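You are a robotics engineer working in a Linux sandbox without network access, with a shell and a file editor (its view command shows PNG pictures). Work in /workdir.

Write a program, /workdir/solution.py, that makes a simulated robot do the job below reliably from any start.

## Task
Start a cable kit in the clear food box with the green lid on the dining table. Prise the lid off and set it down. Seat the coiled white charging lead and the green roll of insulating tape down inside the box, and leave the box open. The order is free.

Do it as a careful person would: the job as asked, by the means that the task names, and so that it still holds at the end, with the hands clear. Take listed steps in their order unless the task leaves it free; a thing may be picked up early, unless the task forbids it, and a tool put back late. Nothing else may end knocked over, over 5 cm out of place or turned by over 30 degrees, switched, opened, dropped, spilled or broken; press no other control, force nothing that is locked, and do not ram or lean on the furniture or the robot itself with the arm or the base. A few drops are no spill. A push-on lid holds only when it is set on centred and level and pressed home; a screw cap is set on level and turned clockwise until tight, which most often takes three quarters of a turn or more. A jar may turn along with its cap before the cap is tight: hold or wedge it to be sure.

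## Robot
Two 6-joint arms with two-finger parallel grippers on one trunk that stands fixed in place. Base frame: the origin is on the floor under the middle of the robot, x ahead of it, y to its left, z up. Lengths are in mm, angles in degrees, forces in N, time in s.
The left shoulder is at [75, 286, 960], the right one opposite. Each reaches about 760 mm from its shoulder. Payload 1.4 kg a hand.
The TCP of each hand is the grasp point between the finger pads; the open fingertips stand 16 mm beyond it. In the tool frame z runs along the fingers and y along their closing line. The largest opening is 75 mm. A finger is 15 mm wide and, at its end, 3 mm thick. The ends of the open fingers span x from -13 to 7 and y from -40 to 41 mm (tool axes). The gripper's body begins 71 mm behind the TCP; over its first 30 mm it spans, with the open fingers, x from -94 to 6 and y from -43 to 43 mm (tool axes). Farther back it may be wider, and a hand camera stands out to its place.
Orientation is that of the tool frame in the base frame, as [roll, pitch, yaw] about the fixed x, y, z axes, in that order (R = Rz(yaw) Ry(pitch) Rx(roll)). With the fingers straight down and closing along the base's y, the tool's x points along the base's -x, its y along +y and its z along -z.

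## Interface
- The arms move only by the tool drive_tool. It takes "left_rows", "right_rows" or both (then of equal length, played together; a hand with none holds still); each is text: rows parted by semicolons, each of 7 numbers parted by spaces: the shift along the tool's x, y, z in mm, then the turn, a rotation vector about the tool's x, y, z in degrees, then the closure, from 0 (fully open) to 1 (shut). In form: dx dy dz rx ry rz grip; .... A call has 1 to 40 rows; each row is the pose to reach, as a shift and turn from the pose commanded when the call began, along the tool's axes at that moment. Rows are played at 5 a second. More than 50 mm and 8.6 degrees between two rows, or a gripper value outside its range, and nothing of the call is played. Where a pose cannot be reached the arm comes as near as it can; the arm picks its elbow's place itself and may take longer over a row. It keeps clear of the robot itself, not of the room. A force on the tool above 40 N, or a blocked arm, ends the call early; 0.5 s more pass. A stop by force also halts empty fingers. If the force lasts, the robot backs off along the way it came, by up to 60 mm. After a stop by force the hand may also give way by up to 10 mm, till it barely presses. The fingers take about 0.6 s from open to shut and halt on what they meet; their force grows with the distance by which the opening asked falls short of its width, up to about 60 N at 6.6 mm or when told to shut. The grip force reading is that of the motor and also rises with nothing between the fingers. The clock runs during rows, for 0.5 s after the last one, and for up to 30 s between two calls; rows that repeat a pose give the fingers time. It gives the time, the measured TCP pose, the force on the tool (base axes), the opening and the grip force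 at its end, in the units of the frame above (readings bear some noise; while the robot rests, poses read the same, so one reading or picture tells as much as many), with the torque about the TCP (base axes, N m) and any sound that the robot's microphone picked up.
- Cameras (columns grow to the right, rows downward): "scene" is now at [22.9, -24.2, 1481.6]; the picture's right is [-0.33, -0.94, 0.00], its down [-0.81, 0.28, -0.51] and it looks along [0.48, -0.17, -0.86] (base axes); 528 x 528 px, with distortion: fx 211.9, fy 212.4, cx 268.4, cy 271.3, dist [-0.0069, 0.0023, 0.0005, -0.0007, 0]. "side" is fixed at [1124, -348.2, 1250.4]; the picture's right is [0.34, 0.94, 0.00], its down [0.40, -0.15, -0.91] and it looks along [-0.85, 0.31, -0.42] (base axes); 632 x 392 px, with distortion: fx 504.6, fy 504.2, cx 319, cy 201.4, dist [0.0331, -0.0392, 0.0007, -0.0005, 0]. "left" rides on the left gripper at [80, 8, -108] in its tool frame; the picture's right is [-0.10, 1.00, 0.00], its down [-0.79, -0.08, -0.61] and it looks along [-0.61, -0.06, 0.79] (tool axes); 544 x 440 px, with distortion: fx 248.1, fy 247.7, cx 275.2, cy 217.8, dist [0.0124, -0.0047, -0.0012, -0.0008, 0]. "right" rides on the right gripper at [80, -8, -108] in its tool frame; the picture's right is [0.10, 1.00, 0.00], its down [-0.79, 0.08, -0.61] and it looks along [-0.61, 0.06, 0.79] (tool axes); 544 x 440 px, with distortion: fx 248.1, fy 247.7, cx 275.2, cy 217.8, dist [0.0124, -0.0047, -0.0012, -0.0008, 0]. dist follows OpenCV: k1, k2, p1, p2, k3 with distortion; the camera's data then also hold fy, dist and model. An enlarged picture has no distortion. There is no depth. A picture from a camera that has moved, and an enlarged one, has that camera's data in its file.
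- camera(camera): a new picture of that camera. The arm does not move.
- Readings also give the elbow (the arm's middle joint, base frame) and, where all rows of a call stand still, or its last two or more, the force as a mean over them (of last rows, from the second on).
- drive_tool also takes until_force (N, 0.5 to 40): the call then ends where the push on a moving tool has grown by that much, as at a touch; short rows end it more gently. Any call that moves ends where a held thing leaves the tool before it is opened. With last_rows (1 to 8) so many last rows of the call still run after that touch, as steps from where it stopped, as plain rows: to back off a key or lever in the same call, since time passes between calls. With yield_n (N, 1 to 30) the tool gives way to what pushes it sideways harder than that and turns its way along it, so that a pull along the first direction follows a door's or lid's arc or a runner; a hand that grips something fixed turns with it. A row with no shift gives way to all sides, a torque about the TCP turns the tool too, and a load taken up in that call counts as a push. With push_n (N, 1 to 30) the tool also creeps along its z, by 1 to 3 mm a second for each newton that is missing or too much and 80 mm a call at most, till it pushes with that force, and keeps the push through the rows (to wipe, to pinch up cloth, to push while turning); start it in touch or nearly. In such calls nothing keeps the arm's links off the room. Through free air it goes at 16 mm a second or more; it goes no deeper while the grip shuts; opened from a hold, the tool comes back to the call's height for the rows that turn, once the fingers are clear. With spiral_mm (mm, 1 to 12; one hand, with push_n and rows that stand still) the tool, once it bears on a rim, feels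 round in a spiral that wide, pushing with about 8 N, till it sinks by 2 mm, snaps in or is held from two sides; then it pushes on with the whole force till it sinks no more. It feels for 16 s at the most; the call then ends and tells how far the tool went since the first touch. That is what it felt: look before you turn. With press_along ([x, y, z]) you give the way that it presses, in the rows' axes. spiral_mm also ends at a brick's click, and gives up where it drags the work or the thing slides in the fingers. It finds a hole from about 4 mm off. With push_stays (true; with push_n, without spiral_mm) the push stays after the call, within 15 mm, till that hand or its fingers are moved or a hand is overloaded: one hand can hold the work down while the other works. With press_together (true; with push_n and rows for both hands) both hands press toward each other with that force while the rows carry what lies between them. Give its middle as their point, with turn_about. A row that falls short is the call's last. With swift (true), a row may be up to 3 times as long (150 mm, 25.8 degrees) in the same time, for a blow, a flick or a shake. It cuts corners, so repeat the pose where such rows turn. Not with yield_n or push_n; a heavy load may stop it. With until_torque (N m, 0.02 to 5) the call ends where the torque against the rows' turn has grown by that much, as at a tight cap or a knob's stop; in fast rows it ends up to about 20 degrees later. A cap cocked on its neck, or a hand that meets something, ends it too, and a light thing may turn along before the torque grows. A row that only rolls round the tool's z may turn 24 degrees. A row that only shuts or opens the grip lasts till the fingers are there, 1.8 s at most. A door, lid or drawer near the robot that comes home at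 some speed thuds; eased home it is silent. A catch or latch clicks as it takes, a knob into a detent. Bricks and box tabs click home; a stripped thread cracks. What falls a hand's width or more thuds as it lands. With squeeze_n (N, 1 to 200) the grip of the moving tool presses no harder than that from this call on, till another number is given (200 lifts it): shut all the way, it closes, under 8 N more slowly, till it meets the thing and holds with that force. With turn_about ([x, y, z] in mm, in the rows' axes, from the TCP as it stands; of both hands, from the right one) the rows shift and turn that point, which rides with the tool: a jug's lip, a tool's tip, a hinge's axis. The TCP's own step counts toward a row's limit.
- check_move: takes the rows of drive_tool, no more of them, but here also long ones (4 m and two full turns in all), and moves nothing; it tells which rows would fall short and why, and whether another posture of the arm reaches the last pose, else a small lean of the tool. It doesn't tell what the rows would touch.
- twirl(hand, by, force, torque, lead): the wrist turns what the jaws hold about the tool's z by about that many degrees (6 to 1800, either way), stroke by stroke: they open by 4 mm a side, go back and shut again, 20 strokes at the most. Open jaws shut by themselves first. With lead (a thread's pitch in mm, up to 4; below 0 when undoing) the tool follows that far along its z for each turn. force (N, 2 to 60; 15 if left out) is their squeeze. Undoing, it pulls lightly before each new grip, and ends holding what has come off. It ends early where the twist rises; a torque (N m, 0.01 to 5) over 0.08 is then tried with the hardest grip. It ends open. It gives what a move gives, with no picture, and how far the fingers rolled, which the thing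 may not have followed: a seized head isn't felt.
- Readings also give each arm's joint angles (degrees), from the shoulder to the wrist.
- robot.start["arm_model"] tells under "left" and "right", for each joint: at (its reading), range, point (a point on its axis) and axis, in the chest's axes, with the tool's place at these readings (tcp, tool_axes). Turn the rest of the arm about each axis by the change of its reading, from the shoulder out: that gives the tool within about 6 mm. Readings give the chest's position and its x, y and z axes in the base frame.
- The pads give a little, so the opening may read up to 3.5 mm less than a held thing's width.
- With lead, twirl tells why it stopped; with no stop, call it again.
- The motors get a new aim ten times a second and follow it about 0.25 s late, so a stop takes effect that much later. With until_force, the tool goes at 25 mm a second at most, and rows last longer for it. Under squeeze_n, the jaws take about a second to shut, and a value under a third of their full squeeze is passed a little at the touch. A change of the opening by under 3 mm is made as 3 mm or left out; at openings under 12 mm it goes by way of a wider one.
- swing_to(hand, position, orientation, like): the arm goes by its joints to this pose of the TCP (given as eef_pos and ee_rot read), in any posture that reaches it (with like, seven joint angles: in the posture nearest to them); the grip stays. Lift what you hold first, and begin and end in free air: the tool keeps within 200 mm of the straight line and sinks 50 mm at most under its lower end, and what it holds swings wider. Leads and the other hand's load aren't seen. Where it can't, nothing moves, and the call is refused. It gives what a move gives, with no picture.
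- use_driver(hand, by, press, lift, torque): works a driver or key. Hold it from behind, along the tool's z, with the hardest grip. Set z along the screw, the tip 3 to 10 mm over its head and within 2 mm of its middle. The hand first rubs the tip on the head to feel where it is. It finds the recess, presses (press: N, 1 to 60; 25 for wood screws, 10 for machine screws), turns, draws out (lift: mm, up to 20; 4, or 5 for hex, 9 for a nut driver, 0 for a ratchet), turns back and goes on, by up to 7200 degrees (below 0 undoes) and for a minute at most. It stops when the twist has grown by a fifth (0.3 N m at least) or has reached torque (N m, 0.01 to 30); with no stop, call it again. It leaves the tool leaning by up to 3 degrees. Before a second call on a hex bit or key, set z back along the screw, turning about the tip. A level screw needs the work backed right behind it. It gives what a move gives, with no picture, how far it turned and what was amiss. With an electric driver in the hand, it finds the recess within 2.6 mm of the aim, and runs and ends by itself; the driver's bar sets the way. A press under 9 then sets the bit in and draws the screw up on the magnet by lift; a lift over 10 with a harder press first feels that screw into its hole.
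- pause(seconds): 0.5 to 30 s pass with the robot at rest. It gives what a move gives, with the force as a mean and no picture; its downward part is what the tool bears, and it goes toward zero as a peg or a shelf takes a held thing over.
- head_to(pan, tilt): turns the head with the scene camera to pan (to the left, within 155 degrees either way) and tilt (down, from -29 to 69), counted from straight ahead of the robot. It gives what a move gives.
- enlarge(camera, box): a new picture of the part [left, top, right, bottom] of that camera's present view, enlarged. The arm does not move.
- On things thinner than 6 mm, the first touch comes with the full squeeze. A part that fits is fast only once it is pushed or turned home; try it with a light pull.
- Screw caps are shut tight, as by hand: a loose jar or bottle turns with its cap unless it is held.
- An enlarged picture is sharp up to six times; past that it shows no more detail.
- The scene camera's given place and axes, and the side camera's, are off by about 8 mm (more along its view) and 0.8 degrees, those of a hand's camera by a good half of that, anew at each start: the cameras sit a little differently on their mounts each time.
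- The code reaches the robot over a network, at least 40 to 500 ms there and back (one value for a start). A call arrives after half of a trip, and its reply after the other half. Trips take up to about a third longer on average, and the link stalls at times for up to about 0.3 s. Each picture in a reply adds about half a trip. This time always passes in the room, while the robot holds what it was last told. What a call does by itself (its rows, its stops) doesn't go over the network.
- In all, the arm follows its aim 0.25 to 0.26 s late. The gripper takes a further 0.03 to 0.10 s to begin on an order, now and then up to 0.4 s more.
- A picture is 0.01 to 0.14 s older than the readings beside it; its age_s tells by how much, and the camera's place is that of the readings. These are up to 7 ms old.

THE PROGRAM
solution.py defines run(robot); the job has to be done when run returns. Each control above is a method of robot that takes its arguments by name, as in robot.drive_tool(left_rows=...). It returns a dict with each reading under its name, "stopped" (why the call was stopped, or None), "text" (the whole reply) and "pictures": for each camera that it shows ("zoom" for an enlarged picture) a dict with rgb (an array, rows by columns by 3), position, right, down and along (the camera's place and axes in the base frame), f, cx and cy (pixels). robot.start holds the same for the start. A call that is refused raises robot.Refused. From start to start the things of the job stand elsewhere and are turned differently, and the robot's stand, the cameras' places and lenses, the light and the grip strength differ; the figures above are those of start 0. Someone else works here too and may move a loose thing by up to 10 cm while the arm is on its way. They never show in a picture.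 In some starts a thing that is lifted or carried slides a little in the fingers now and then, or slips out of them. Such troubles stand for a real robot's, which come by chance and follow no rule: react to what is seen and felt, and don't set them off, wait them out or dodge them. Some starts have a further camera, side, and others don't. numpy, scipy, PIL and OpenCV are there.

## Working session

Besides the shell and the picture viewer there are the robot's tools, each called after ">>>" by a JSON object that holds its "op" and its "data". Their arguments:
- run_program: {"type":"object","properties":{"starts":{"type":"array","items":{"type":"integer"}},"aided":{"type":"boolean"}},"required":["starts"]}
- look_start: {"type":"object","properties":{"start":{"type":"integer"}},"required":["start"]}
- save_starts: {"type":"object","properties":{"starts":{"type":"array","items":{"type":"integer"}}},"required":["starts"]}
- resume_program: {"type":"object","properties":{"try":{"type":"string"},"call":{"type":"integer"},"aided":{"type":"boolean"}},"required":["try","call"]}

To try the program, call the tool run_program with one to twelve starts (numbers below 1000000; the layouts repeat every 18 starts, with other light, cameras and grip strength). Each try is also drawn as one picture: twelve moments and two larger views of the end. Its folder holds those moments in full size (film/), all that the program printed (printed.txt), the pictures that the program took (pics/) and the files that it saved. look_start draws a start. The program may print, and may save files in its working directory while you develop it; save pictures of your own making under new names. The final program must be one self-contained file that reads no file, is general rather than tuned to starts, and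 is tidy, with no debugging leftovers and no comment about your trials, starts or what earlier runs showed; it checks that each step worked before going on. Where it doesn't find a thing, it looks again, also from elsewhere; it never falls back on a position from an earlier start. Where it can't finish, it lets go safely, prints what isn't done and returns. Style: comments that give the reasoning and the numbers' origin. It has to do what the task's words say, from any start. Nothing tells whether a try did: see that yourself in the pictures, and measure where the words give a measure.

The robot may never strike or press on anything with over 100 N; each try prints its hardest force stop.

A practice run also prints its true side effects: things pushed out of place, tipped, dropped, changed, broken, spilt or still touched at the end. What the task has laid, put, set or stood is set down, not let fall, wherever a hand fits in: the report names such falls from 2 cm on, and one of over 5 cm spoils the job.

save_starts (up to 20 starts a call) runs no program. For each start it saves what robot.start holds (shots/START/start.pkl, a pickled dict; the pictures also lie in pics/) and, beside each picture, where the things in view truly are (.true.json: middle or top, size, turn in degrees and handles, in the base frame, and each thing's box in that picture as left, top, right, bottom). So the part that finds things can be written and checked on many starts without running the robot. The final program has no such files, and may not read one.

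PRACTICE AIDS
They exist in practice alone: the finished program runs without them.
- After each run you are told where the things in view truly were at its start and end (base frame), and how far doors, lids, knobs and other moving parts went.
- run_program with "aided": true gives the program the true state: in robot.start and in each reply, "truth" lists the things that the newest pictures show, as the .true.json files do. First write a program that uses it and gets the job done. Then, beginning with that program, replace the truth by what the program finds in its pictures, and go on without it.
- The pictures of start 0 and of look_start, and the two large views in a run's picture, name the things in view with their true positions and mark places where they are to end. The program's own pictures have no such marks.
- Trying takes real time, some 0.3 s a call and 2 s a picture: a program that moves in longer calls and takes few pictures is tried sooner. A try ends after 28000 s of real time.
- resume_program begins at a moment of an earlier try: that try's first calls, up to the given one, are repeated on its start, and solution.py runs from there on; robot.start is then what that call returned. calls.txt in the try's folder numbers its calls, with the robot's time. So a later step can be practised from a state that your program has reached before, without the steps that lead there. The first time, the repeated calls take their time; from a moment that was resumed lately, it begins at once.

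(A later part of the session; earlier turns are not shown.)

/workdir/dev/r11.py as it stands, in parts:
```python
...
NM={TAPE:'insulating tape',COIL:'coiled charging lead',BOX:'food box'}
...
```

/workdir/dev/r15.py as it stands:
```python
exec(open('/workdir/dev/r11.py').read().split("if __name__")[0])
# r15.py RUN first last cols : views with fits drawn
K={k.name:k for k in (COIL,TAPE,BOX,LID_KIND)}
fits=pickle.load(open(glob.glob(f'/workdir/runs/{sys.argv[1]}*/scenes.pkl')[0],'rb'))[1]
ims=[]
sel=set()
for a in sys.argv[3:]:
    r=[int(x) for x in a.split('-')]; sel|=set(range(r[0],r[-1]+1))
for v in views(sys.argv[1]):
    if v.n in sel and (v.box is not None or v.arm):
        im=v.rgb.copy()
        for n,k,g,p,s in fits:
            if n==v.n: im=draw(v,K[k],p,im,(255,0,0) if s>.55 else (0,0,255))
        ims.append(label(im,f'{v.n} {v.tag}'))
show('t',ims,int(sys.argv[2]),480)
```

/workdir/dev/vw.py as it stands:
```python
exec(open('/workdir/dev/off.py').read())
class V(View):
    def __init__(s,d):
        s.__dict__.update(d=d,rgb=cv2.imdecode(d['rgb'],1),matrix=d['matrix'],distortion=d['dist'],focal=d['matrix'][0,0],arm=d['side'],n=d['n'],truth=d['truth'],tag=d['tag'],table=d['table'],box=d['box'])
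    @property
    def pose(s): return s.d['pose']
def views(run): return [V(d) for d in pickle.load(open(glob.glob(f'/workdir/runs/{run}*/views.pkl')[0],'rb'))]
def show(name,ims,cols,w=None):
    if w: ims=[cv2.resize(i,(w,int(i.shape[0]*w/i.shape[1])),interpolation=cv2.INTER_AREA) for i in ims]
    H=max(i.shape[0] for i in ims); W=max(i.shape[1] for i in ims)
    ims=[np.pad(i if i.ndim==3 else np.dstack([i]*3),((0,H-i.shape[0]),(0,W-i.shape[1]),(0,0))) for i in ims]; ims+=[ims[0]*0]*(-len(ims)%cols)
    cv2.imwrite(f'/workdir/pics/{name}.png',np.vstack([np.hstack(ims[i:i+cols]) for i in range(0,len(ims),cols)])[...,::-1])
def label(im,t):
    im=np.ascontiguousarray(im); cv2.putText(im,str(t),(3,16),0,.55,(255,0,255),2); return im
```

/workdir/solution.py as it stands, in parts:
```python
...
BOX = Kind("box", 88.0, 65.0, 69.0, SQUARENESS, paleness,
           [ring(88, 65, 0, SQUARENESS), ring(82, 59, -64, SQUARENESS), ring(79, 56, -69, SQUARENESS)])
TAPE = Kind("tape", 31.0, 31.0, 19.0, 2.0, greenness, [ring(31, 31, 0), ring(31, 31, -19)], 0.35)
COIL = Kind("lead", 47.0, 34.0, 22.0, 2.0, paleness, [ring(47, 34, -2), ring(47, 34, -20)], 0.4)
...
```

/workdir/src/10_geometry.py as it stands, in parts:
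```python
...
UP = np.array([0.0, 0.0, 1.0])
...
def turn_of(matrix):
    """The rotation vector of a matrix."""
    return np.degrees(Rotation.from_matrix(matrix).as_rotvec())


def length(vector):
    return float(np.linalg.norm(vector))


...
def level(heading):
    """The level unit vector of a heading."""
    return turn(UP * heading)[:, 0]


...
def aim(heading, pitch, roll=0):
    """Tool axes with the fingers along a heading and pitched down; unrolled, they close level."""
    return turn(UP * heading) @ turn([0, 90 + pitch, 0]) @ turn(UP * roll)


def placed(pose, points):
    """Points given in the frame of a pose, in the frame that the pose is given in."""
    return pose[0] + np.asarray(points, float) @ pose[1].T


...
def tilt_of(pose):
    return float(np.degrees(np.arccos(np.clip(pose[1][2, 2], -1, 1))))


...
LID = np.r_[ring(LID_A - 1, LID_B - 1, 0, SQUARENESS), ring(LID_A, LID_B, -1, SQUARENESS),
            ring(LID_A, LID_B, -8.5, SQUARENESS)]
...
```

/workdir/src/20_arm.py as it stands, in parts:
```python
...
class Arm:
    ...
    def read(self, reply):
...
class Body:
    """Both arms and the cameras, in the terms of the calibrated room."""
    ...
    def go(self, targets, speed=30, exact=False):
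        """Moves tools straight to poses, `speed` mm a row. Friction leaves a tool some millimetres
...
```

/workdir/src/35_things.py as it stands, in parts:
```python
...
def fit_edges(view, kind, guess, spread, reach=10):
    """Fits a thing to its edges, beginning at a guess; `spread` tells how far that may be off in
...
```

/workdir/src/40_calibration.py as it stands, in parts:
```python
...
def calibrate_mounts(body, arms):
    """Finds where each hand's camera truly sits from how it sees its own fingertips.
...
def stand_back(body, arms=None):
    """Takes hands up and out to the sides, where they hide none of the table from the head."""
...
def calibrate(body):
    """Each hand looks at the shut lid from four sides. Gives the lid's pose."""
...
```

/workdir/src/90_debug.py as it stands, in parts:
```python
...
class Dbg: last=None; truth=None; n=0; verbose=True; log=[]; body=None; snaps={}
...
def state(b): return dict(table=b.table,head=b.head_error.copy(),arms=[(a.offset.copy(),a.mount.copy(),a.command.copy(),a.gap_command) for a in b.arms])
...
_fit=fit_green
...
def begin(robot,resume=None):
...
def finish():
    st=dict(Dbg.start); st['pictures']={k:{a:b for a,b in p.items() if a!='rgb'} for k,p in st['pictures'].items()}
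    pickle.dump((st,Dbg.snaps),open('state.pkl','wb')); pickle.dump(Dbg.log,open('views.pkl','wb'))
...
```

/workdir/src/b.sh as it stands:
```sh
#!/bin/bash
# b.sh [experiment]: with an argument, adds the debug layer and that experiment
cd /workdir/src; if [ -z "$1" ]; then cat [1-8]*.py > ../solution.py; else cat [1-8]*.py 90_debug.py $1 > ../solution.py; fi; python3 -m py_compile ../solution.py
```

View /workdir/pics/t.png

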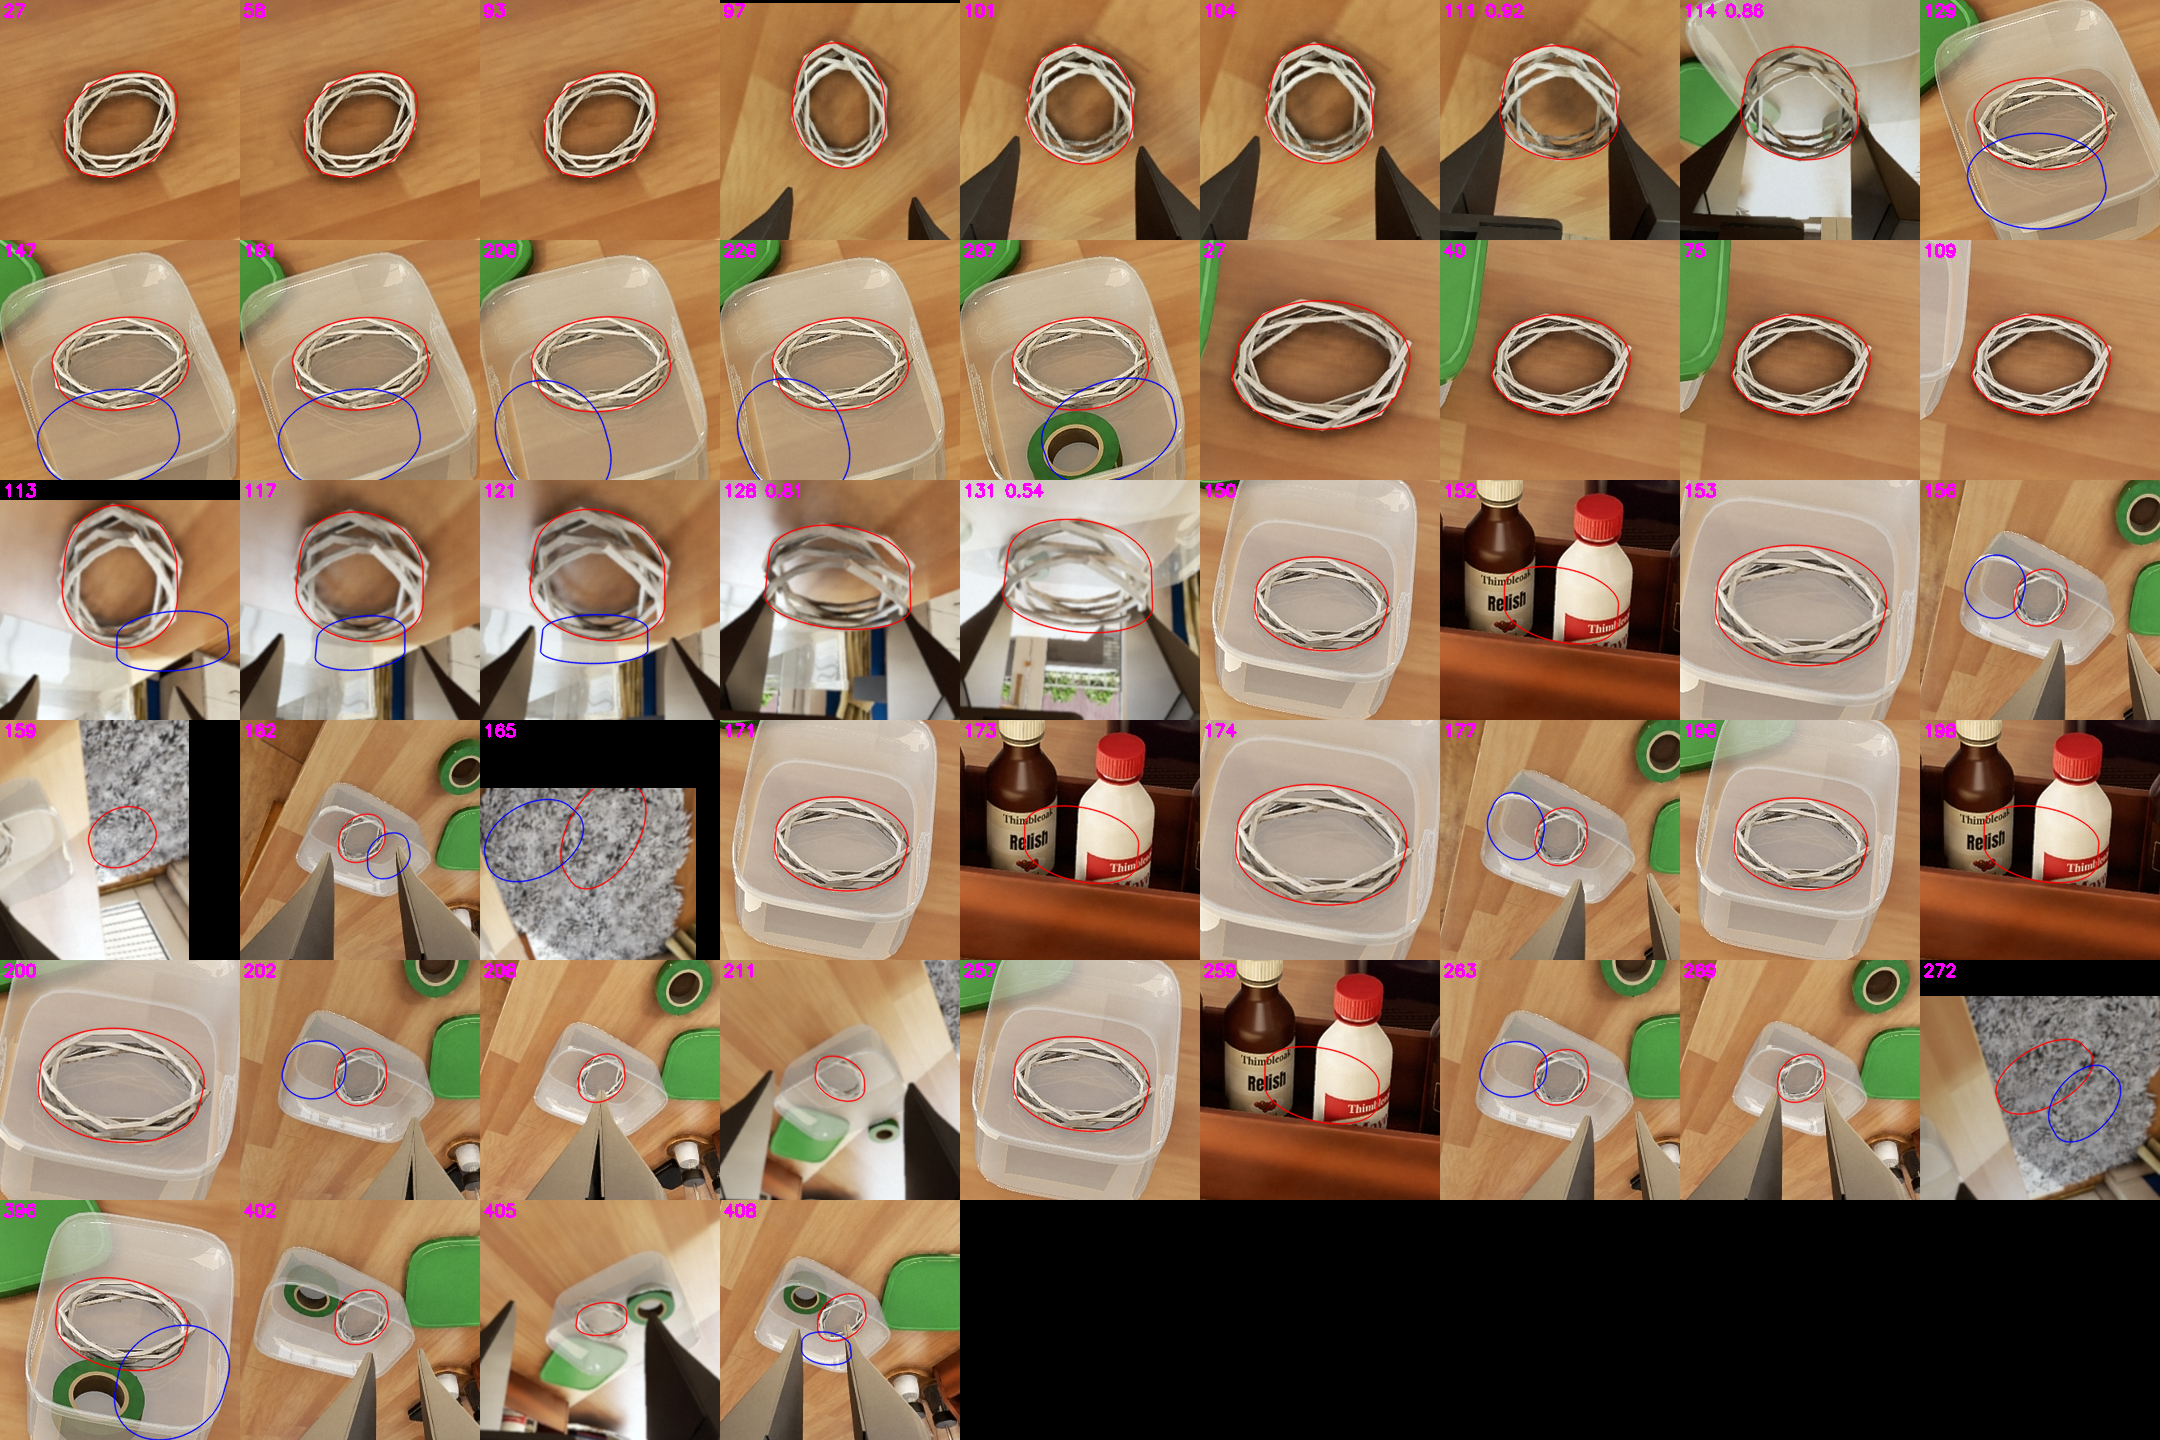

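```bash
cd /workdir/dev; cat > s3.py <<'E'
exec(open('/workdir/dev/r11.py').read().split("if __name__")[0])
for r,a,b in (('052_start0',90,268),('052_start5',108,152)):
    fits=pickle.load(open(glob.glob(f'/workdir/runs/{r}*/scenes.pkl')[0],'rb'))[1]
    for v in views(r):
        if a<=v.n<=b:
          for f in [x for x in fits if x[0]==v.n][-1:]:
            k={'lead':COIL,'tape':TAPE,'box':BOX}[f[1]]; t=v.truth[NM[k]]; p=f[3]
            if k is COIL: p=fit_edges(v,COIL,f[2],[5,5,5,4,4,6] if v.arm else [8,8,.5,.3,.3,10])[0]
            c=placed(p,[0,0,-k.height/2])
            print(r[-1],v.n,v.tag[:7],v.arm,k.name,'est-true',c-t['centre'],'true',t['centre'],t['yaw'],t['tilt'],'tilt %.0f'%tilt_of(p),'hand',v.d['hand'][0] if v.arm else '')
E
python3 s3.py; python3 r15.py 052_start0 4 115 183 249 182; cp ../pics/t.png ../pics/t2.png;  python3 r15.py 052_start5 4 132 234 296 378; python3 -c "
import cv2,numpy as np
a,b=cv2.imread('/workdir/pics/t2.png'),cv2.imread('/workdir/pics/t.png'); cv2.imwrite('/workdir/pics/t.png',np.vstack([a,b]))"
```

```text
0 92 search None box est-true [ 7.6  5.3 -0.6] true [526.0, -55.0, 795.0] 3.0 0 tilt 0 hand 
0 93 search None lead est-true [13.2  5.1 -0.3] true [524.0, -319.0, 771.0] -144.0 0 tilt 0 hand 
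0 94 search None tape est-true [8.  4.5 0.3] true [530.0, 107.0, 769.0] -125.0 0 tilt 0 hand 
0 97 close_i right lead est-true [2.8 1.6 1.9] true [524.0, -319.0, 771.0] -144.0 0 tilt 4 hand [ 535.2 -308.8  859.8]
0 101 close_i right lead est-true [2.9 0.1 1.7] true [524.0, -319.0, 771.0] -144.0 0 tilt 4 hand [ 524.3 -313.   811.8]
0 104 close_i right lead est-true [ 3.  -0.2  1.7] true [524.0, -319.0, 771.0] -144.0 0 tilt 4 hand [ 524.5 -314.4  811.7]
0 111 held_it right lead est-true [3.7 0.7 0.9] true [519.0, -320.0, 786.0] -144.0 1 tilt 4 hand [ 520.8 -315.5  799.1]
0 114 held_it right lead est-true [ 4.9  5.7 -2.7] true [548.0, -55.0, 861.0] -8.0 2 tilt 3 hand [547.1 -56.3 866.3]
0 115 confirm None box est-true [ 6.8  5.3 -0.6] true [526.0, -55.0, 795.0] 3.0 0 tilt 0 hand 
0 128 search None box est-true [ 7.8  5.6 -0.6] true [529.0, -56.0, 795.0] 2.0 0 tilt 0 hand 
0 129 search None lead est-true [11.   7.5 -0.3] true [554.0, -54.0, 775.0] -9.0 0 tilt 0 hand 
0 130 search None tape est-true [8.  4.5 0.3] true [530.0, 107.0, 769.0] -125.0 0 tilt 0 hand 
0 132 confirm None box est-true [ 7.5  5.6 -0.6] true [529.0, -56.0, 795.0] 2.0 0 tilt 0 hand 
0 146 search None box est-true [ 8.1  5.4 -0.6] true [529.0, -56.0, 795.0] 2.0 0 tilt 0 hand 
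0 147 search None lead est-true [10.4  6.6 -0.3] true [568.0, -63.0, 775.0] -10.0 0 tilt 0 hand 
0 148 search None tape est-true [8.  4.4 0.3] true [530.0, 107.0, 769.0] -125.0 0 tilt 0 hand 
0 151 close_i left tape est-true [7.4 5.5 0.1] true [530.0, 107.0, 769.0] -125.0 0 tilt 0 hand [527.1  90.5 860.6]
0 160 search None box est-true [ 8.1  5.3 -0.6] true [529.0, -56.0, 795.0] 2.0 0 tilt 0 hand 
0 161 search None lead est-true [10.2  6.1 -0.3] true [568.0, -63.0, 775.0] -10.0 0 tilt 0 hand 
0 162 search None tape est-true [7.1 4.6 0.3] true [575.0, 167.0, 769.0] -128.0 0 tilt 0 hand 
0 165 close_i left tape est-true [6.3 6.7 0.3] true [575.0, 167.0, 769.0] -128.0 0 tilt 0 hand [578.3 150.1 856.5]
0 169 close_i left tape est-true [ 6.   6.5 -0.1] true [575.0, 167.0, 769.0] -128.0 0 tilt 0 hand [573.8 152.3 807.3]
0 173 close_i left tape est-true [6.3 6.5 0.1] true [575.0, 167.0, 769.0] -128.0 0 tilt 0 hand [575.6 151.9 808. ]
0 179 held_it left tape est-true [6.2 6.2 0.4] true [572.0, 169.0, 784.0] -129.0 2 tilt 3 hand [570.6 152.7 793.5]
0 182 held_it left tape est-true [9.5 5.8 1.6] true [483.0, -38.0, 851.0] -129.0 1 tilt 1 hand [485.  -55.2 863.6]
0 183 confirm None box est-true [ 7.1  5.2 -0.6] true [529.0, -56.0, 795.0] 2.0 0 tilt 0 hand 
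0 205 search None box est-true [ 7.5  5.3 -0.6] true [503.0, -41.0, 795.0] -3.0 0 tilt 0 hand 
0 206 search None lead est-true [ 9.7  5.  -0.3] true [542.0, -51.0, 775.0] -14.0 0 tilt 0 hand 
0 207 search None tape est-true [6.7 5.3 0.3] true [575.0, 165.0, 769.0] -130.0 0 tilt 0 hand 
0 210 close_i left tape est-true [5.7 6.4 0.1] true [575.0, 165.0, 769.0] -130.0 0 tilt 0 hand [570.6 150.1 858.2]
0 212 close_i left tape est-true [ 5.8  7.3 -0. ] true [575.0, 165.0, 769.0] -130.0 0 tilt 0 hand [550. 157. 823.]
0 216 close_i left tape est-true [ 2.8  7.8 -5. ] true [574.0, 166.0, 771.0] -130.0 3 tilt 0 hand [534.5 162.  791. ]
0 225 search None box est-true [ 7.6  5.4 -0.6] true [503.0, -41.0, 795.0] -3.0 0 tilt 0 hand 
0 226 search None lead est-true [ 9.7  5.  -0.3] true [542.0, -51.0, 775.0] -14.0 0 tilt 0 hand 
0 227 search None tape est-true [7.3 5.4 0.3] true [645.0, 149.0, 769.0] -130.0 0 tilt 0 hand 
0 230 close_i left tape est-true [8.7 8.9 1.5] true [645.0, 149.0, 769.0] -130.0 0 tilt 0 hand [635.7 133.3 842.7]
0 234 close_i left tape est-true [7.8 9.4 1.3] true [644.0, 149.0, 769.0] -130.0 0 tilt 0 hand [634.6 140.6 785.3]
0 238 close_i left tape est-true [ 3.2  9.5 -2.5] true [638.0, 151.0, 769.0] -131.0 0 tilt 0 hand [628.9 141.7 775.6]
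0 245 held_it left tape est-true [7.9 7.9 2.2] true [630.0, 155.0, 785.0] -120.0 2 tilt 1 hand [630.6 140.4 794.6]
0 248 held_it left tape est-true [7.7 4.3 2.4] true [466.0, -28.0, 865.0] -120.0 7 tilt 6 hand [469.7 -45.9 875.2]
0 249 confirm None box est-true [ 7.1  5.3 -0.6] true [503.0, -41.0, 795.0] -3.0 0 tilt 0 hand 
0 266 search None box est-true [ 7.6  5.4 -0.6] true [503.0, -41.0, 795.0] -3.0 0 tilt 0 hand 
0 267 search None lead est-true [-51.6  -4.9  -0.2] true [542.0, -51.0, 775.0] -14.0 0 tilt 0 hand 
0 268 search None tape est-true [8.6 4.3 0.2] true [469.0, -27.0, 773.0] -122.0 0 tilt 0 hand 
5 108 search None box est-true [-4.1 -6.2  1.7] true [530.0, 43.0, 795.0] 3.0 0 tilt 0 hand 
5 109 search None lead est-true [-2.6 -6.3  2. ] true [512.0, -82.0, 771.0] 33.0 0 tilt 0 hand 
5 110 search None tape est-true [-1.3 -5.5  2.6] true [577.0, 199.0, 769.0] 35.0 0 tilt 0 hand 
5 113 close_i right lead est-true [-8.1 -5.   6.2] true [512.0, -82.0, 771.0] 33.0 0 tilt 4 hand [511.6 -94.  848.8]
5 117 close_i right lead est-true [-13.5  -4.    4.7] true [512.0, -82.0, 771.0] 33.0 0 tilt 4 hand [502.6 -89.8 816.1]
5 121 close_i right lead est-true [-14.1  -3.    3.9] true [512.0, -82.0, 771.0] 33.0 0 tilt 4 hand [495.9 -87.1 808.4]
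5 128 held_it right lead est-true [-15.1  -4.2   5.3] true [504.0, -85.0, 781.0] 34.0 2 tilt 2 hand [491.7 -87.6 794.7]
5 131 held_it right lead est-true [-8.1 -2.8 10. ] true [527.0, 33.0, 862.0] 12.0 0 tilt 1 hand [522.5  32.3 877.8]
5 132 confirm None box est-true [-5.  -6.3  1.8] true [530.0, 43.0, 795.0] 3.0 0 tilt 0 hand 
5 149 search None box est-true [-4.1 -6.4  1.7] true [530.0, 41.0, 795.0] 2.0 0 tilt 0 hand 
5 150 search None lead est-true [-17.9 -22.9  -1.9] true [529.0, 34.0, 775.0] 12.0 0 tilt 0 hand 
5 151 search None lead est-true [477.6  12.3  -1.9] true [529.0, 34.0, 775.0] 12.0 0 tilt 0 hand 
5 152 search None lead est-true [477.3 167.   -1.9] true [529.0, 34.0, 775.0] 12.0 0 tilt 0 hand 
```

View /workdir/pics/t.png

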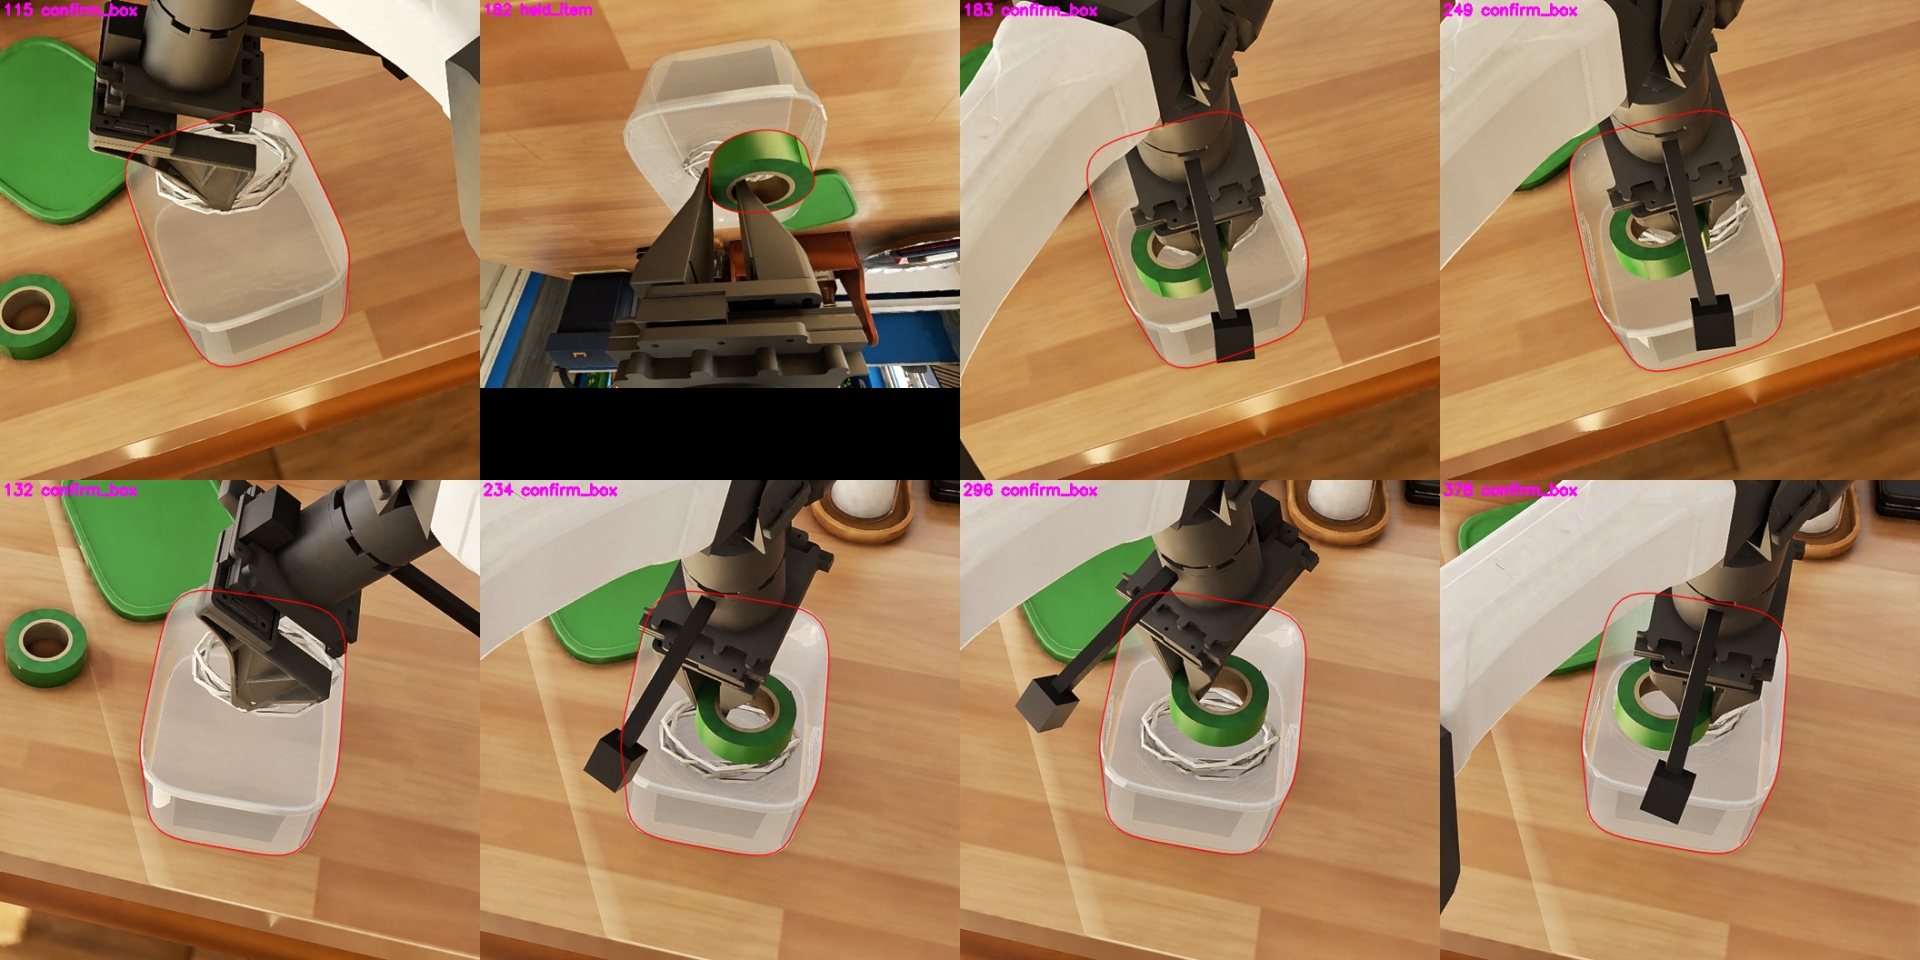

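```bash
cd /workdir/src; cat > x22.py <<'E'
def run(robot):
    body=begin(robot); Dbg.verbose=None
    keep=[]
    _l=Body.look
    def look(self,arm=None,box=None):
        v=_l(self,arm,box); keep.append(dict(n=v.n,side=arm and arm.side,rgb=cv2.imencode('.png',v.rgb)[1],matrix=v.matrix,distortion=v.distortion,focal=v.focal,given=v.given,q=getattr(v,'q',None),on_tool=getattr(v,'on_tool',None),cmd=arm and arm.command.copy(),tag=Dbg.tag)); return v
    Body.look=look
    Dbg.tag='mount'; calibrate_mounts(body,body.arms); Dbg.tag='cal'; lid=calibrate(body); Dbg.tag='extra'
    try:
      for arm in body.arms:
        for h,p in ((-45,60),(-15,68),(15,52),(15,64),(45,68),(60,52),(75,66),(90,52),(90,64),(110,52),(90,15),(55,20)):
            h*=-arm.sign
            pose=(lid[0]+UP*80-level(h)*(30 if p>30 else 130),aim(h,p,0 if p>30 else -90*arm.sign if p==15 else -45*arm.sign))
            body.go({arm:pose},40); v=body.look(arm)
            f=_fit(v,LID,lid,[10]*3+[4]*3,arm.pose[0])
            print(arm.side,h,p,'miss %.0f'%length(arm.pose[0]-pose[0]),arm.q.round(),*((f[0][0]-lid[0],turn_of(f[0][1]@lid[1].T),len(f[1])) if f else ()))
        stand_back(body,[arm])
    finally:
        finish(); pickle.dump((keep,lid,state(body)),open('cal.pkl','wb'))
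E
./b.sh x22.py
```

```text
(no output)
```

>>> {"op": "run_program", "data": {"starts": [5,0,21,23], "aided": true}}

```text
start 5: the program crashed; ended at 76 s after 58 calls; force stops 1, the hardest at 40 N; side effects: none; picture: runs/054_start5/film.png
truly, at the start (base frame, mm): food box middle [530.0, 50.0, 795.0], turned 0.0 degrees; coiled charging lead middle [512.0, -82.0, 771.0], turned 33.0 degrees; insulating tape middle [505.0, 199.0, 769.0], turned 36.0 degrees; lid middle [530.0, 50.0, 828.0], turned 0.0 degrees
truly, at the end (base frame, mm): food box middle [530.0, 50.0, 795.0], turned 0.0 degrees; coiled charging lead middle [512.0, -82.0, 771.0], turned 33.0 degrees; food box top [530.0, 50.0, 764.0], turned 0.0 degrees; insulating tape middle [505.0, 199.0, 769.0], turned 36.0 degrees; lid middle [530.0, 50.0, 828.0], turned 0.0 degrees; salt mill top middle [853.0, -44.0, 881.0], turned to 0.0 degrees (shut 0.0, open 360.0); salt mill middle [853.0, -44.0, 810.0], turned -90.0 degrees; lid middle [903.0, 68.0, 886.0], turned -30.0 degrees; chilli sauce bottle middle [903.0, 68.0, 829.0], turned -30.0 degrees; mill tray middle [898.0, -38.0, 767.0], turned -82.0 degrees; mayonnaise bottle middle [902.0, 153.0, 847.0], turned -40.0 degrees; lid middle [902.0, 153.0, 921.0], turned -40.0 degrees
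truly, parts that move: salt mill top turns from 0 (shut) to 360 (open) degrees: 0 at the start, 0 to 0 on the way, 0 at the end; pepper mill top turns from 0 (shut) to 360 (open) degrees: 0 at the start, 0 to 0 on the way, 0 at the end
box [530, 50, 795] y0 t0 | lid [530, 50, 828] y0 t0 | coil [512, -82, 771] y33 t0 | tape [505, 199, 769] y36 t0
adjust 9 [527.9  42.3 835.3] -0.5 worst 0.95 [-1.4 -0.4  0.   1.4 -4.5  1.3] [-0.7 -0.2  0.1  3.9  1.6  0.9] [0.5 3.9 2.8 0.1 0.6 0.2] [-6.6  2.6  6. ] [-8.9  0.2  3.8] 0.5s
left 45 60 miss 22 [ 38.  64.  21.  80. 124.  78.] [-1.2  2.8  2.2] [-0.5  1.1  0.5] 109
left 15 68 miss 7 [ 34.  54.  43.  68. 111.  45.] [1.4 3.4 3.1] [0.2 1.2 0.3] 156
left -15 52 miss 4 [ 34.  31.  87.  25. 105.  12.] [2.6 1.6 2.5] [-0.1  0.3  0.7] 154
left -15 64 miss 5 [ 32.  39.  67.  47. 102.  13.] [1.9 1.8 1.6] [-0.   0.4  0.6] 156
left -45 68 miss 4 [ 29.  45.  57.  55.  89. -18.] [ 0.8 -0.2  0.9] [-0.  -0.1  0.4] 168
left -60 52 miss 6 [ 24.  35.  80.  33.  73. -32.] [ 1.3 -0.2  2.4] [-0.5 -0.4  0.6] 191
left -75 66 miss 4 [ 25.  51.  45.  66.  75. -50.] [-1.8 -2.5  1.3] [-0.9 -0.6  0.2] 227
left -90 52 miss 2 [ 20.  51.  49.  64.  59. -68.] [-1.6 -0.7  2.7] [-0.6 -0.8  0.4] 179
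left -90 64 miss 4 [ 24.  60.  28.  80.  70. -67.] [-2.7 -2.4  1.7] [-0.9 -0.7  0.3] 232
left -110 52 miss 7 [ 20.  64.  25.  85.  57. -90.] [-1.8 -0.6  3.1] [-1.  -1.1  0.7] 178
left -90 15 miss 8 [ -2.  74.  31.  83.  20. -13.] [ 1.4 -0.1  2.9] [-0.4  0.1  0.1] 200
left -55 20 miss 4 [  4.  17. 131. -27.  46.  19.] [1.1 0.4 0.7] [ 0.4 -0.1  0.2] 160
right -45 60 miss 35 [ 44.  66.  20.  80. 118.  85.] [17.8 16.8 40.1] [ 4.1 -4.3 -1. ] 171
right -15 68 miss 30 [ 41.  65.  21.  76. 107.  53.] [7.8 3.1 6.3] [ 0.1  0.3 -1.3] 174
right 15 52 miss 37 [ 42.  61.  23.  76. 107.  27.] [3.8 3.7 5.6] [ 0.3  0.5 -0.9] 221
right 15 64 miss 8 [40. 63. 21. 68. 99. 21.] [8.9 4.  6.8] [ 0.5  0.7 -1.2] 148
[58] r [487.6  10.4 888.6] F[-10  -7  -2] g75 stopped in row 5 (right hand): the force on the tool passed its limit at 40 N (the readings are from after the stop); the commanded pose is now the measured one  
Traceback (most recent call last):
  File "solution.py", line 1527, in run
    body.go({arm:pose},40); v=body.look(arm)
    ~~~~~~~^^^^^^^^^^^^^^^
  File "solution.py", line 269, in go
    raise Trouble("an arm met something on its way")
<run_path>.Trouble: an arm met something on its way

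start 0: the program ran to its end; ended at 90 s after 74 calls; force stops 0; side effects: none; picture: runs/054_start0/film.png
truly, at the start (base frame, mm): food box middle [530.0, -50.0, 795.0], turned 0.0 degrees; coiled charging lead middle [524.0, -319.0, 771.0], turned -144.0 degrees; insulating tape middle [530.0, 107.0, 769.0], turned -125.0 degrees; lid middle [530.0, -50.0, 828.0], turned 0.0 degrees
truly, at the end (base frame, mm): food box middle [530.0, -50.0, 795.0], turned 0.0 degrees; coiled charging lead middle [524.0, -319.0, 771.0], turned -144.0 degrees; food box top [530.0, -50.0, 764.0], turned 0.0 degrees; insulating tape middle [530.0, 107.0, 769.0], turned -125.0 degrees; lid middle [530.0, -50.0, 828.0], turned 0.0 degrees
truly, parts that move: salt mill top turns from 0 (shut) to 360 (open) degrees: 0 at the start, 0 to 0 on the way, 0 at the end; pepper mill top turns from 0 (shut) to 360 (open) degrees: 0 at the start, 0 to 0 on the way, 0 at the end; wallet flap turns from 0 (shut) to 175 (open) degrees: -0 at the start, -0 to -0 on the way, -0 at the end
box [530, -50, 795] y0 t0 | lid [530, -50, 828] y0 t0 | coil [524, -319, 771] y-144 t0 | tape [530, 107, 769] y-125 t0
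adjust 9 [538.8 -45.8 833. ] 0.4 worst 1.07 [-0.6 -0.4  0.3  0.1  1.2  4.8] [-0.2  0.2 -0.3 -0.3  0.2  6.8] [ 1.3 -3.8 -1.8  0.8  0.1  0.3] [-4.6 -0.1  5.8] [ 4.   3.2 -7.7] 0.8s
left 45 60 miss 32 [ 44.  66.  24.  78. 118.  81.] [1.4 1.9 3.2] [-0.1  1.1 -0.1] 154
left 15 68 miss 35 [ 41.  68.  18.  79. 107.  48.] [1.6 2.7 1.9] [ 1.9  0.8 -0.9] 167
left -15 52 miss 31 [ 41.  62.  24.  75. 106.  22.] [0.9 0.3 2.9] [ 0.1  0.2 -0.4] 239
left -15 64 miss 4 [39. 66. 19. 71. 99. 17.] [1.3 2.6 1.6] [-0.1  0.1  0.1] 160
left -45 68 miss 15 [ 36.  64.  26.  69.  85. -14.] [1.3 0.1 2.1] [-0.8  0.1 -0.3] 189
left -60 52 miss 6 [ 32.  47.  60.  39.  72. -28.] [ 1.  -0.7  2. ] [-0.7 -0.3  0.2] 193
left -75 66 miss 24 [ 33.  63.  26.  71.  73. -45.] [-2.3 -3.5  1.9] [-0.7  0.  -0.4] 196
left -90 52 miss 16 [ 28.  64.  27.  69.  56. -61.] [-1.4 -1.4  2.5] [-0.6 -0.2  0.1] 242
left -90 64 miss 35 [ 31.  64.  28.  73.  66. -61.] [-3.1 -3.3  1.9] [-0.6 -0.1 -0.2] 206
left -110 52 miss 27 [ 27.  66.  23.  77.  51. -85.] [-3.1 -1.3  1.7] [-0.6 -0.2  0.1] 183
left -90 15 miss 8 [ 7. 63. 54. 42. 16. 17.] [ 1.  -1.   1.2] [-0.4 -0.3  0.2] 194
left -55 20 miss 5 [ 17.  22. 127. -33.  53.  25.] [-0.4 -0.9  2. ] [-0.  -0.4 -0. ] 168
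right -45 60 miss 21 [ 36.  63.  24.  78. 119.  72.] [-11.4 -12.  -13. ] [-2.7  2.8 -0.9] 164
right -15 68 miss 5 [ 32.  55.  40.  70. 106.  38.] [13.3  4.2 17. ] [ 1.1 -2.3 -0.6] 163
right 15 52 miss 6 [ 31.  32.  85.  27. 100.   6.] [ 3.3 -2.7  2.2] [-0.6  1.3 -0.7] 134
right 15 64 miss 3 [30. 41. 64. 50. 97.  6.] [ 2.8 -2.8  0.9] [-0.2  1.  -0.6] 160
right 45 68 miss 4 [ 27.  46.  54.  58.  83. -24.] [ 1.5 -0.8 -0.1] [-0.1  0.5  0.1] 158
right 60 52 miss 6 [ 22.  36.  78.  36.  68. -39.] [0.6 0.1 0.5] [ 0.1 -0.4 -0.2] 181
right 75 66 miss 4 [ 23.  54.  40.  70.  71. -56.] [-1.4  2.6 -0.1] [ 0.2 -0.1  0.2] 184
right 90 52 miss 5 [ 18.  54.  43.  69.  54. -74.] [-1.5  1.3  0.5] [ 0.4 -0.1 -0.1] 215
right 90 64 miss 6 [ 22.  65.  19.  86.  65. -73.] [-11.6  -1.  -10.8] [-0.6  1.9  0. ] 187
right 110 52 miss 11 [ 18.  63.  27.  84.  52. -95.] [-2.2  1.3  0.6] [ 0.5 -0.1 -0.5] 160
right 90 15 miss 4 [ -4.  74.  30.  83.  16. -16.] [ 1.1  1.  -0. ] [ 0.3 -0.5 -1. ] 194
right 55 20 miss 3 [  2.  18. 129. -25.  40.  13.] [ 1.8  0.9 -0.2] [-0.1 -0.8 -0.3] 169

start 21: the program ran to its end; ended at 105 s after 74 calls; force stops 0; side effects: none; picture: runs/054_start21/film.png
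truly, at the start (base frame, mm): food box middle [530.0, -50.0, 795.0], turned 0.0 degrees; coiled charging lead middle [471.0, -281.0, 771.0], turned -86.0 degrees; insulating tape middle [579.0, 76.0, 769.0], turned 140.0 degrees; lid middle [530.0, -50.0, 828.0], turned 0.0 degrees
truly, at the end (base frame, mm): food box middle [530.0, -50.0, 795.0], turned 0.0 degrees; coiled charging lead middle [471.0, -281.0, 771.0], turned -86.0 degrees; food box top [530.0, -50.0, 764.0], turned 0.0 degrees; insulating tape middle [579.0, 76.0, 769.0], turned 140.0 degrees; lid middle [530.0, -50.0, 828.0], turned 0.0 degrees
truly, parts that move: salt mill top turns from 0 (shut) to 360 (open) degrees: 0 at the start, 0 to 0 on the way, 0 at the end; pepper mill top turns from 0 (shut) to 360 (open) degrees: 0 at the start, 0 to 0 on the way, 0 at the end; wallet flap turns from 0 (shut) to 175 (open) degrees: -0 at the start, -0 to -0 on the way, -0 at the end
box [530, -50, 795] y0 t0 | lid [530, -50, 828] y0 t0 | coil [471, -281, 771] y-86 t0 | tape [579, 76, 769] y140 t0
adjust 9 [525.9 -51.  836.6] -0.7 worst 0.88 [-0.4 -0.2 -0.1  2.7 -0.3 -0.3] [ 0.1 -0.2  0.1  2.   0.7 -2.1] [ 0.1  8.3  0.2 -0.2 -0.3 -0.4] [-6.7 -0.3  2.2] [-5.4  2.3  7.6] 0.8s
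left 45 60 miss 41 [ 45.  60.  32.  74. 120.  86.] [0.3 1.3 2.2] [-1.   1.3  1. ] 145
left 15 68 miss 37 [ 42.  62.  29.  72. 109.  54.] [1.7 1.5 3. ] [-0.7  0.8  1. ] 137
left -15 52 miss 8 [ 42.  44.  65.  35. 106.  22.] [1.5 1.1 4.6] [-0.4  0.6  0.8] 159
left -15 64 miss 3 [ 40.  60.  30.  63. 101.  22.] [ 2.8 -0.1  4.4] [-0.5  0.4  1.1] 150
left -45 68 miss 12 [37. 65. 22. 69. 87. -7.] [ 5.4 -3.3  4.8] [-0.8  0.   0.8] 189
left -60 52 miss 13 [ 33.  65.  22.  64.  74. -23.] [ 6.  -4.4  5.6] [-0.7 -0.5  1. ] 187
left -75 66 miss 21 [ 34.  65.  23.  72.  74. -38.] [ 2.6 -6.7  4.8] [-0.6 -0.6  0.7] 192
left -90 52 miss 6 [ 29.  68.  17.  73.  58. -55.] [ 0.4 -2.5 -5.8] [0.5 1.1 1. ] 241
left -90 64 miss 25 [ 32.  68.  18.  77.  68. -55.] [ 4.6 -7.7  6.4] [-0.7 -0.7  0.7] 201
left -110 52 miss 29 [ 28.  65.  25.  75.  53. -79.] [ 2.9 -4.5  5.6] [-0.8 -1.   1.1] 192
left -90 15 miss 11 [ 7. 59. 62. 34. 17. 25.] [-23.1  20.2 -24.5] [ 3.1  8.1 -1.8] 132
left -55 20 miss 6 [ 18.  20. 129. -36.  55.  31.] [-0.5 -0.5  3.4] [ 0.1 -0.4  0.4] 167
right -45 60 miss 15 [ 36.  64.  21.  82. 119.  81.] [20.7 14.8 29. ] [ 3.8 -4.1 -0.4] 180
right -15 68 miss 3 [ 32.  51.  46.  66. 105.  48.] [-3.6 -4.8 -4.7] [ 0.1  1.2 -0.4] 152
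right 15 52 miss 5 [31. 29. 88. 25. 99. 15.] [ 0.2 -1.4  0.3] [ 0.9  0.4 -0.2] 136
right 15 64 miss 4 [30. 38. 69. 45. 96. 15.] [-0.1 -1.4 -0.7] [ 0.8  0.5 -0.3] 144
right 45 68 miss 3 [ 26.  43.  60.  53.  83. -15.] [-1.3 -0.1 -0.9] [ 0.5  0.3 -0.1] 160
right 60 52 miss 5 [ 22.  33.  81.  33.  67. -30.] [-1.7 -0.2  0.6] [0.6 0.  0.3] 182
right 75 66 miss 4 [ 23.  49.  49.  64.  71. -47.] [-3.5  2.6 -0.9] [0.4 0.2 0.3] 222
right 90 52 miss 4 [ 18.  49.  51.  64.  54. -65.] [-3.  -0.1  0.4] [ 0.5  0.5 -0.1] 166
right 90 64 miss 1 [ 21.  57.  35.  75.  65. -64.] [-3.6  3.   0.3] [0.7 0.3 0.2] 213
right 110 52 miss 7 [ 18.  63.  27.  81.  52. -87.] [-1.1  0.5  2. ] [ 0.8  0.7 -0.4] 179
right 90 15 miss 6 [ -5.  73.  33.  85.  15. -12.] [ 1.9 -0.1  0.6] [ 0.2  0.1 -0.6] 134
right 55 20 miss 3 [  1.  16. 132. -28.  39.  22.] [0.  2.  0.2] [0.7 0.  0.6] 165

start 23: the program crashed; ended at 73 s after 64 calls; force stops 1, the hardest at 40 N; side effects: none; picture: runs/054_start23/film.png
truly, at the start (base frame, mm): food box middle [530.0, 50.0, 795.0], turned 0.0 degrees; coiled charging lead middle [512.0, -82.0, 771.0], turned 33.0 degrees; food box top [530.0, 50.0, 764.0], turned 0.0 degrees; insulating tape middle [505.0, 199.0, 769.0], turned 36.0 degrees; lid middle [530.0, 50.0, 828.0], turned 0.0 degrees
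truly, at the end (base frame, mm): food box middle [530.0, 50.0, 795.0], turned 0.0 degrees; coiled charging lead middle [512.0, -82.0, 771.0], turned 33.0 degrees; food box top [530.0, 50.0, 764.0], turned 0.0 degrees; insulating tape middle [505.0, 199.0, 769.0], turned 36.0 degrees; lid middle [530.0, 50.0, 828.0], turned 0.0 degrees; salt mill top middle [853.0, -44.0, 881.0], turned to 0.0 degrees (shut 0.0, open 360.0); salt mill middle [853.0, -44.0, 810.0], turned -90.0 degrees; lid middle [903.0, 68.0, 886.0], turned -30.0 degrees; chilli sauce bottle middle [903.0, 68.0, 829.0], turned -30.0 degrees; mill tray middle [898.0, -38.0, 767.0], turned -82.0 degrees; mayonnaise bottle middle [902.0, 153.0, 847.0], turned -40.0 degrees; lid middle [902.0, 153.0, 921.0], turned -40.0 degrees; pepper mill top middle [942.0, -32.0, 881.0], turned to 0.0 degrees (shut 0.0, open 360.0); pepper mill middle [942.0, -32.0, 810.0], turned -90.0 degrees
truly, parts that move: salt mill top turns from 0 (shut) to 360 (open) degrees: 0 at the start, 0 to 0 on the way, 0 at the end; pepper mill top turns from 0 (shut) to 360 (open) degrees: 0 at the start, 0 to 0 on the way, 0 at the end
[-1.9  0.1 -0.1  1.1 -4.3  0.4] [-0.6  0.2 -0.   3.4  1.6  1. ] [ 3.   3.  -4.8  0.1  0.7  0.3] [-3.8  2.8 -0.8] [-2.4 -6.3  2.4] 0.7s
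left 45 60 miss 33 [ 38.  65.  19.  79. 123.  79.] [1.1 4.  1.8] [-0.4  0.7  0.2] 115
left 15 68 miss 6 [ 35.  53.  43.  68. 111.  45.] [3.8 3.7 2.3] [-0.1  1.1  0.1] 171
left -15 52 miss 6 [ 33.  30.  88.  24. 104.  13.] [4.6 1.6 3. ] [-0.1  0.4  0.4] 154
left -15 64 miss 3 [ 32.  39.  68.  47. 101.  13.] [3.7 1.8 1.3] [-0.   0.7  0.1] 154
left -45 68 miss 4 [ 29.  44.  58.  55.  88. -17.] [2.8 0.2 1.1] [-0.4  0.6 -0.9] 144
left -60 52 miss 6 [ 24.  35.  80.  34.  72. -32.] [ 3.  -0.4  2.7] [-0.3 -0.2  0.2] 193
left -75 66 miss 4 [ 25.  50.  47.  66.  75. -49.] [-0.2 -2.5  1. ] [-0.8  0.1 -0.4] 189
left -90 52 miss 3 [ 20.  50.  50.  65.  59. -67.] [-0.2 -0.8  1.9] [-0.4 -0.8  0.2] 179
left -90 64 miss 4 [ 24.  58.  32.  78.  70. -66.] [-1.6 -2.6  1. ] [-0.7 -0.5 -0. ] 198
left -110 52 miss 8 [ 20.  64.  25.  85.  57. -90.] [-1.  -0.1  2.6] [-0.5 -1.   0.3] 177
left -90 15 miss 7 [ -2.  74.  30.  83.  20. -13.] [2.1 0.  2.3] [-0.9 -0.5  0.3] 194
left -55 20 miss 5 [  3.  17. 132. -28.  45.  20.] [2.7 0.5 2.1] [ 0.4 -0.7 -0. ] 178
right -45 60 miss 36 [ 44.  64.  25.  77. 118.  86.] [10.7  9.1 32.1] [ 3.4 -3.  -0.7] 187
right -15 68 miss 36 [ 41.  66.  21.  76. 106.  52.] [ 3.6 -0.9  1.5] [-0.2  1.1 -1.1] 172
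right 15 52 miss 38 [ 42.  63.  20.  78. 107.  28.] [3.7 3.3 5.4] [ 0.3  0.7 -1. ] 107
right 15 64 miss 12 [40. 66. 20. 69. 99. 21.] [7.2 2.1 3. ] [ 0.1  1.1 -1. ] 123
right 45 68 miss 20 [36. 65. 22. 70. 85. -9.] [8.  4.5 5.4] [ 0.2  0.2 -0.5] 161
right 60 52 miss 14 [ 33.  64.  25.  65.  72. -25.] [-1.   0.5 -9.5] [-1.2  1.9 -0.7] 213
right 75 66 miss 35 [ 33.  65.  23.  74.  72. -40.] [6.3 8.9 4.3] [ 0.4 -0.6 -0.4] 166
[64] r [504.6   3.5 871.9] F[7 3 0] g75 stopped in row 3 (right hand): the force on the tool passed its limit at 40 N (the readings are from after the stop); the commanded pose is now the measured one  
Traceback (most recent call last):
  File "solution.py", line 1527, in run
    body.go({arm:pose},40); v=body.look(arm)
    ~~~~~~~^^^^^^^^^^^^^^^
  File "solution.py", line 269, in go
    raise Trouble("an arm met something on its way")
<run_path>.Trouble: an arm met something on its way
```

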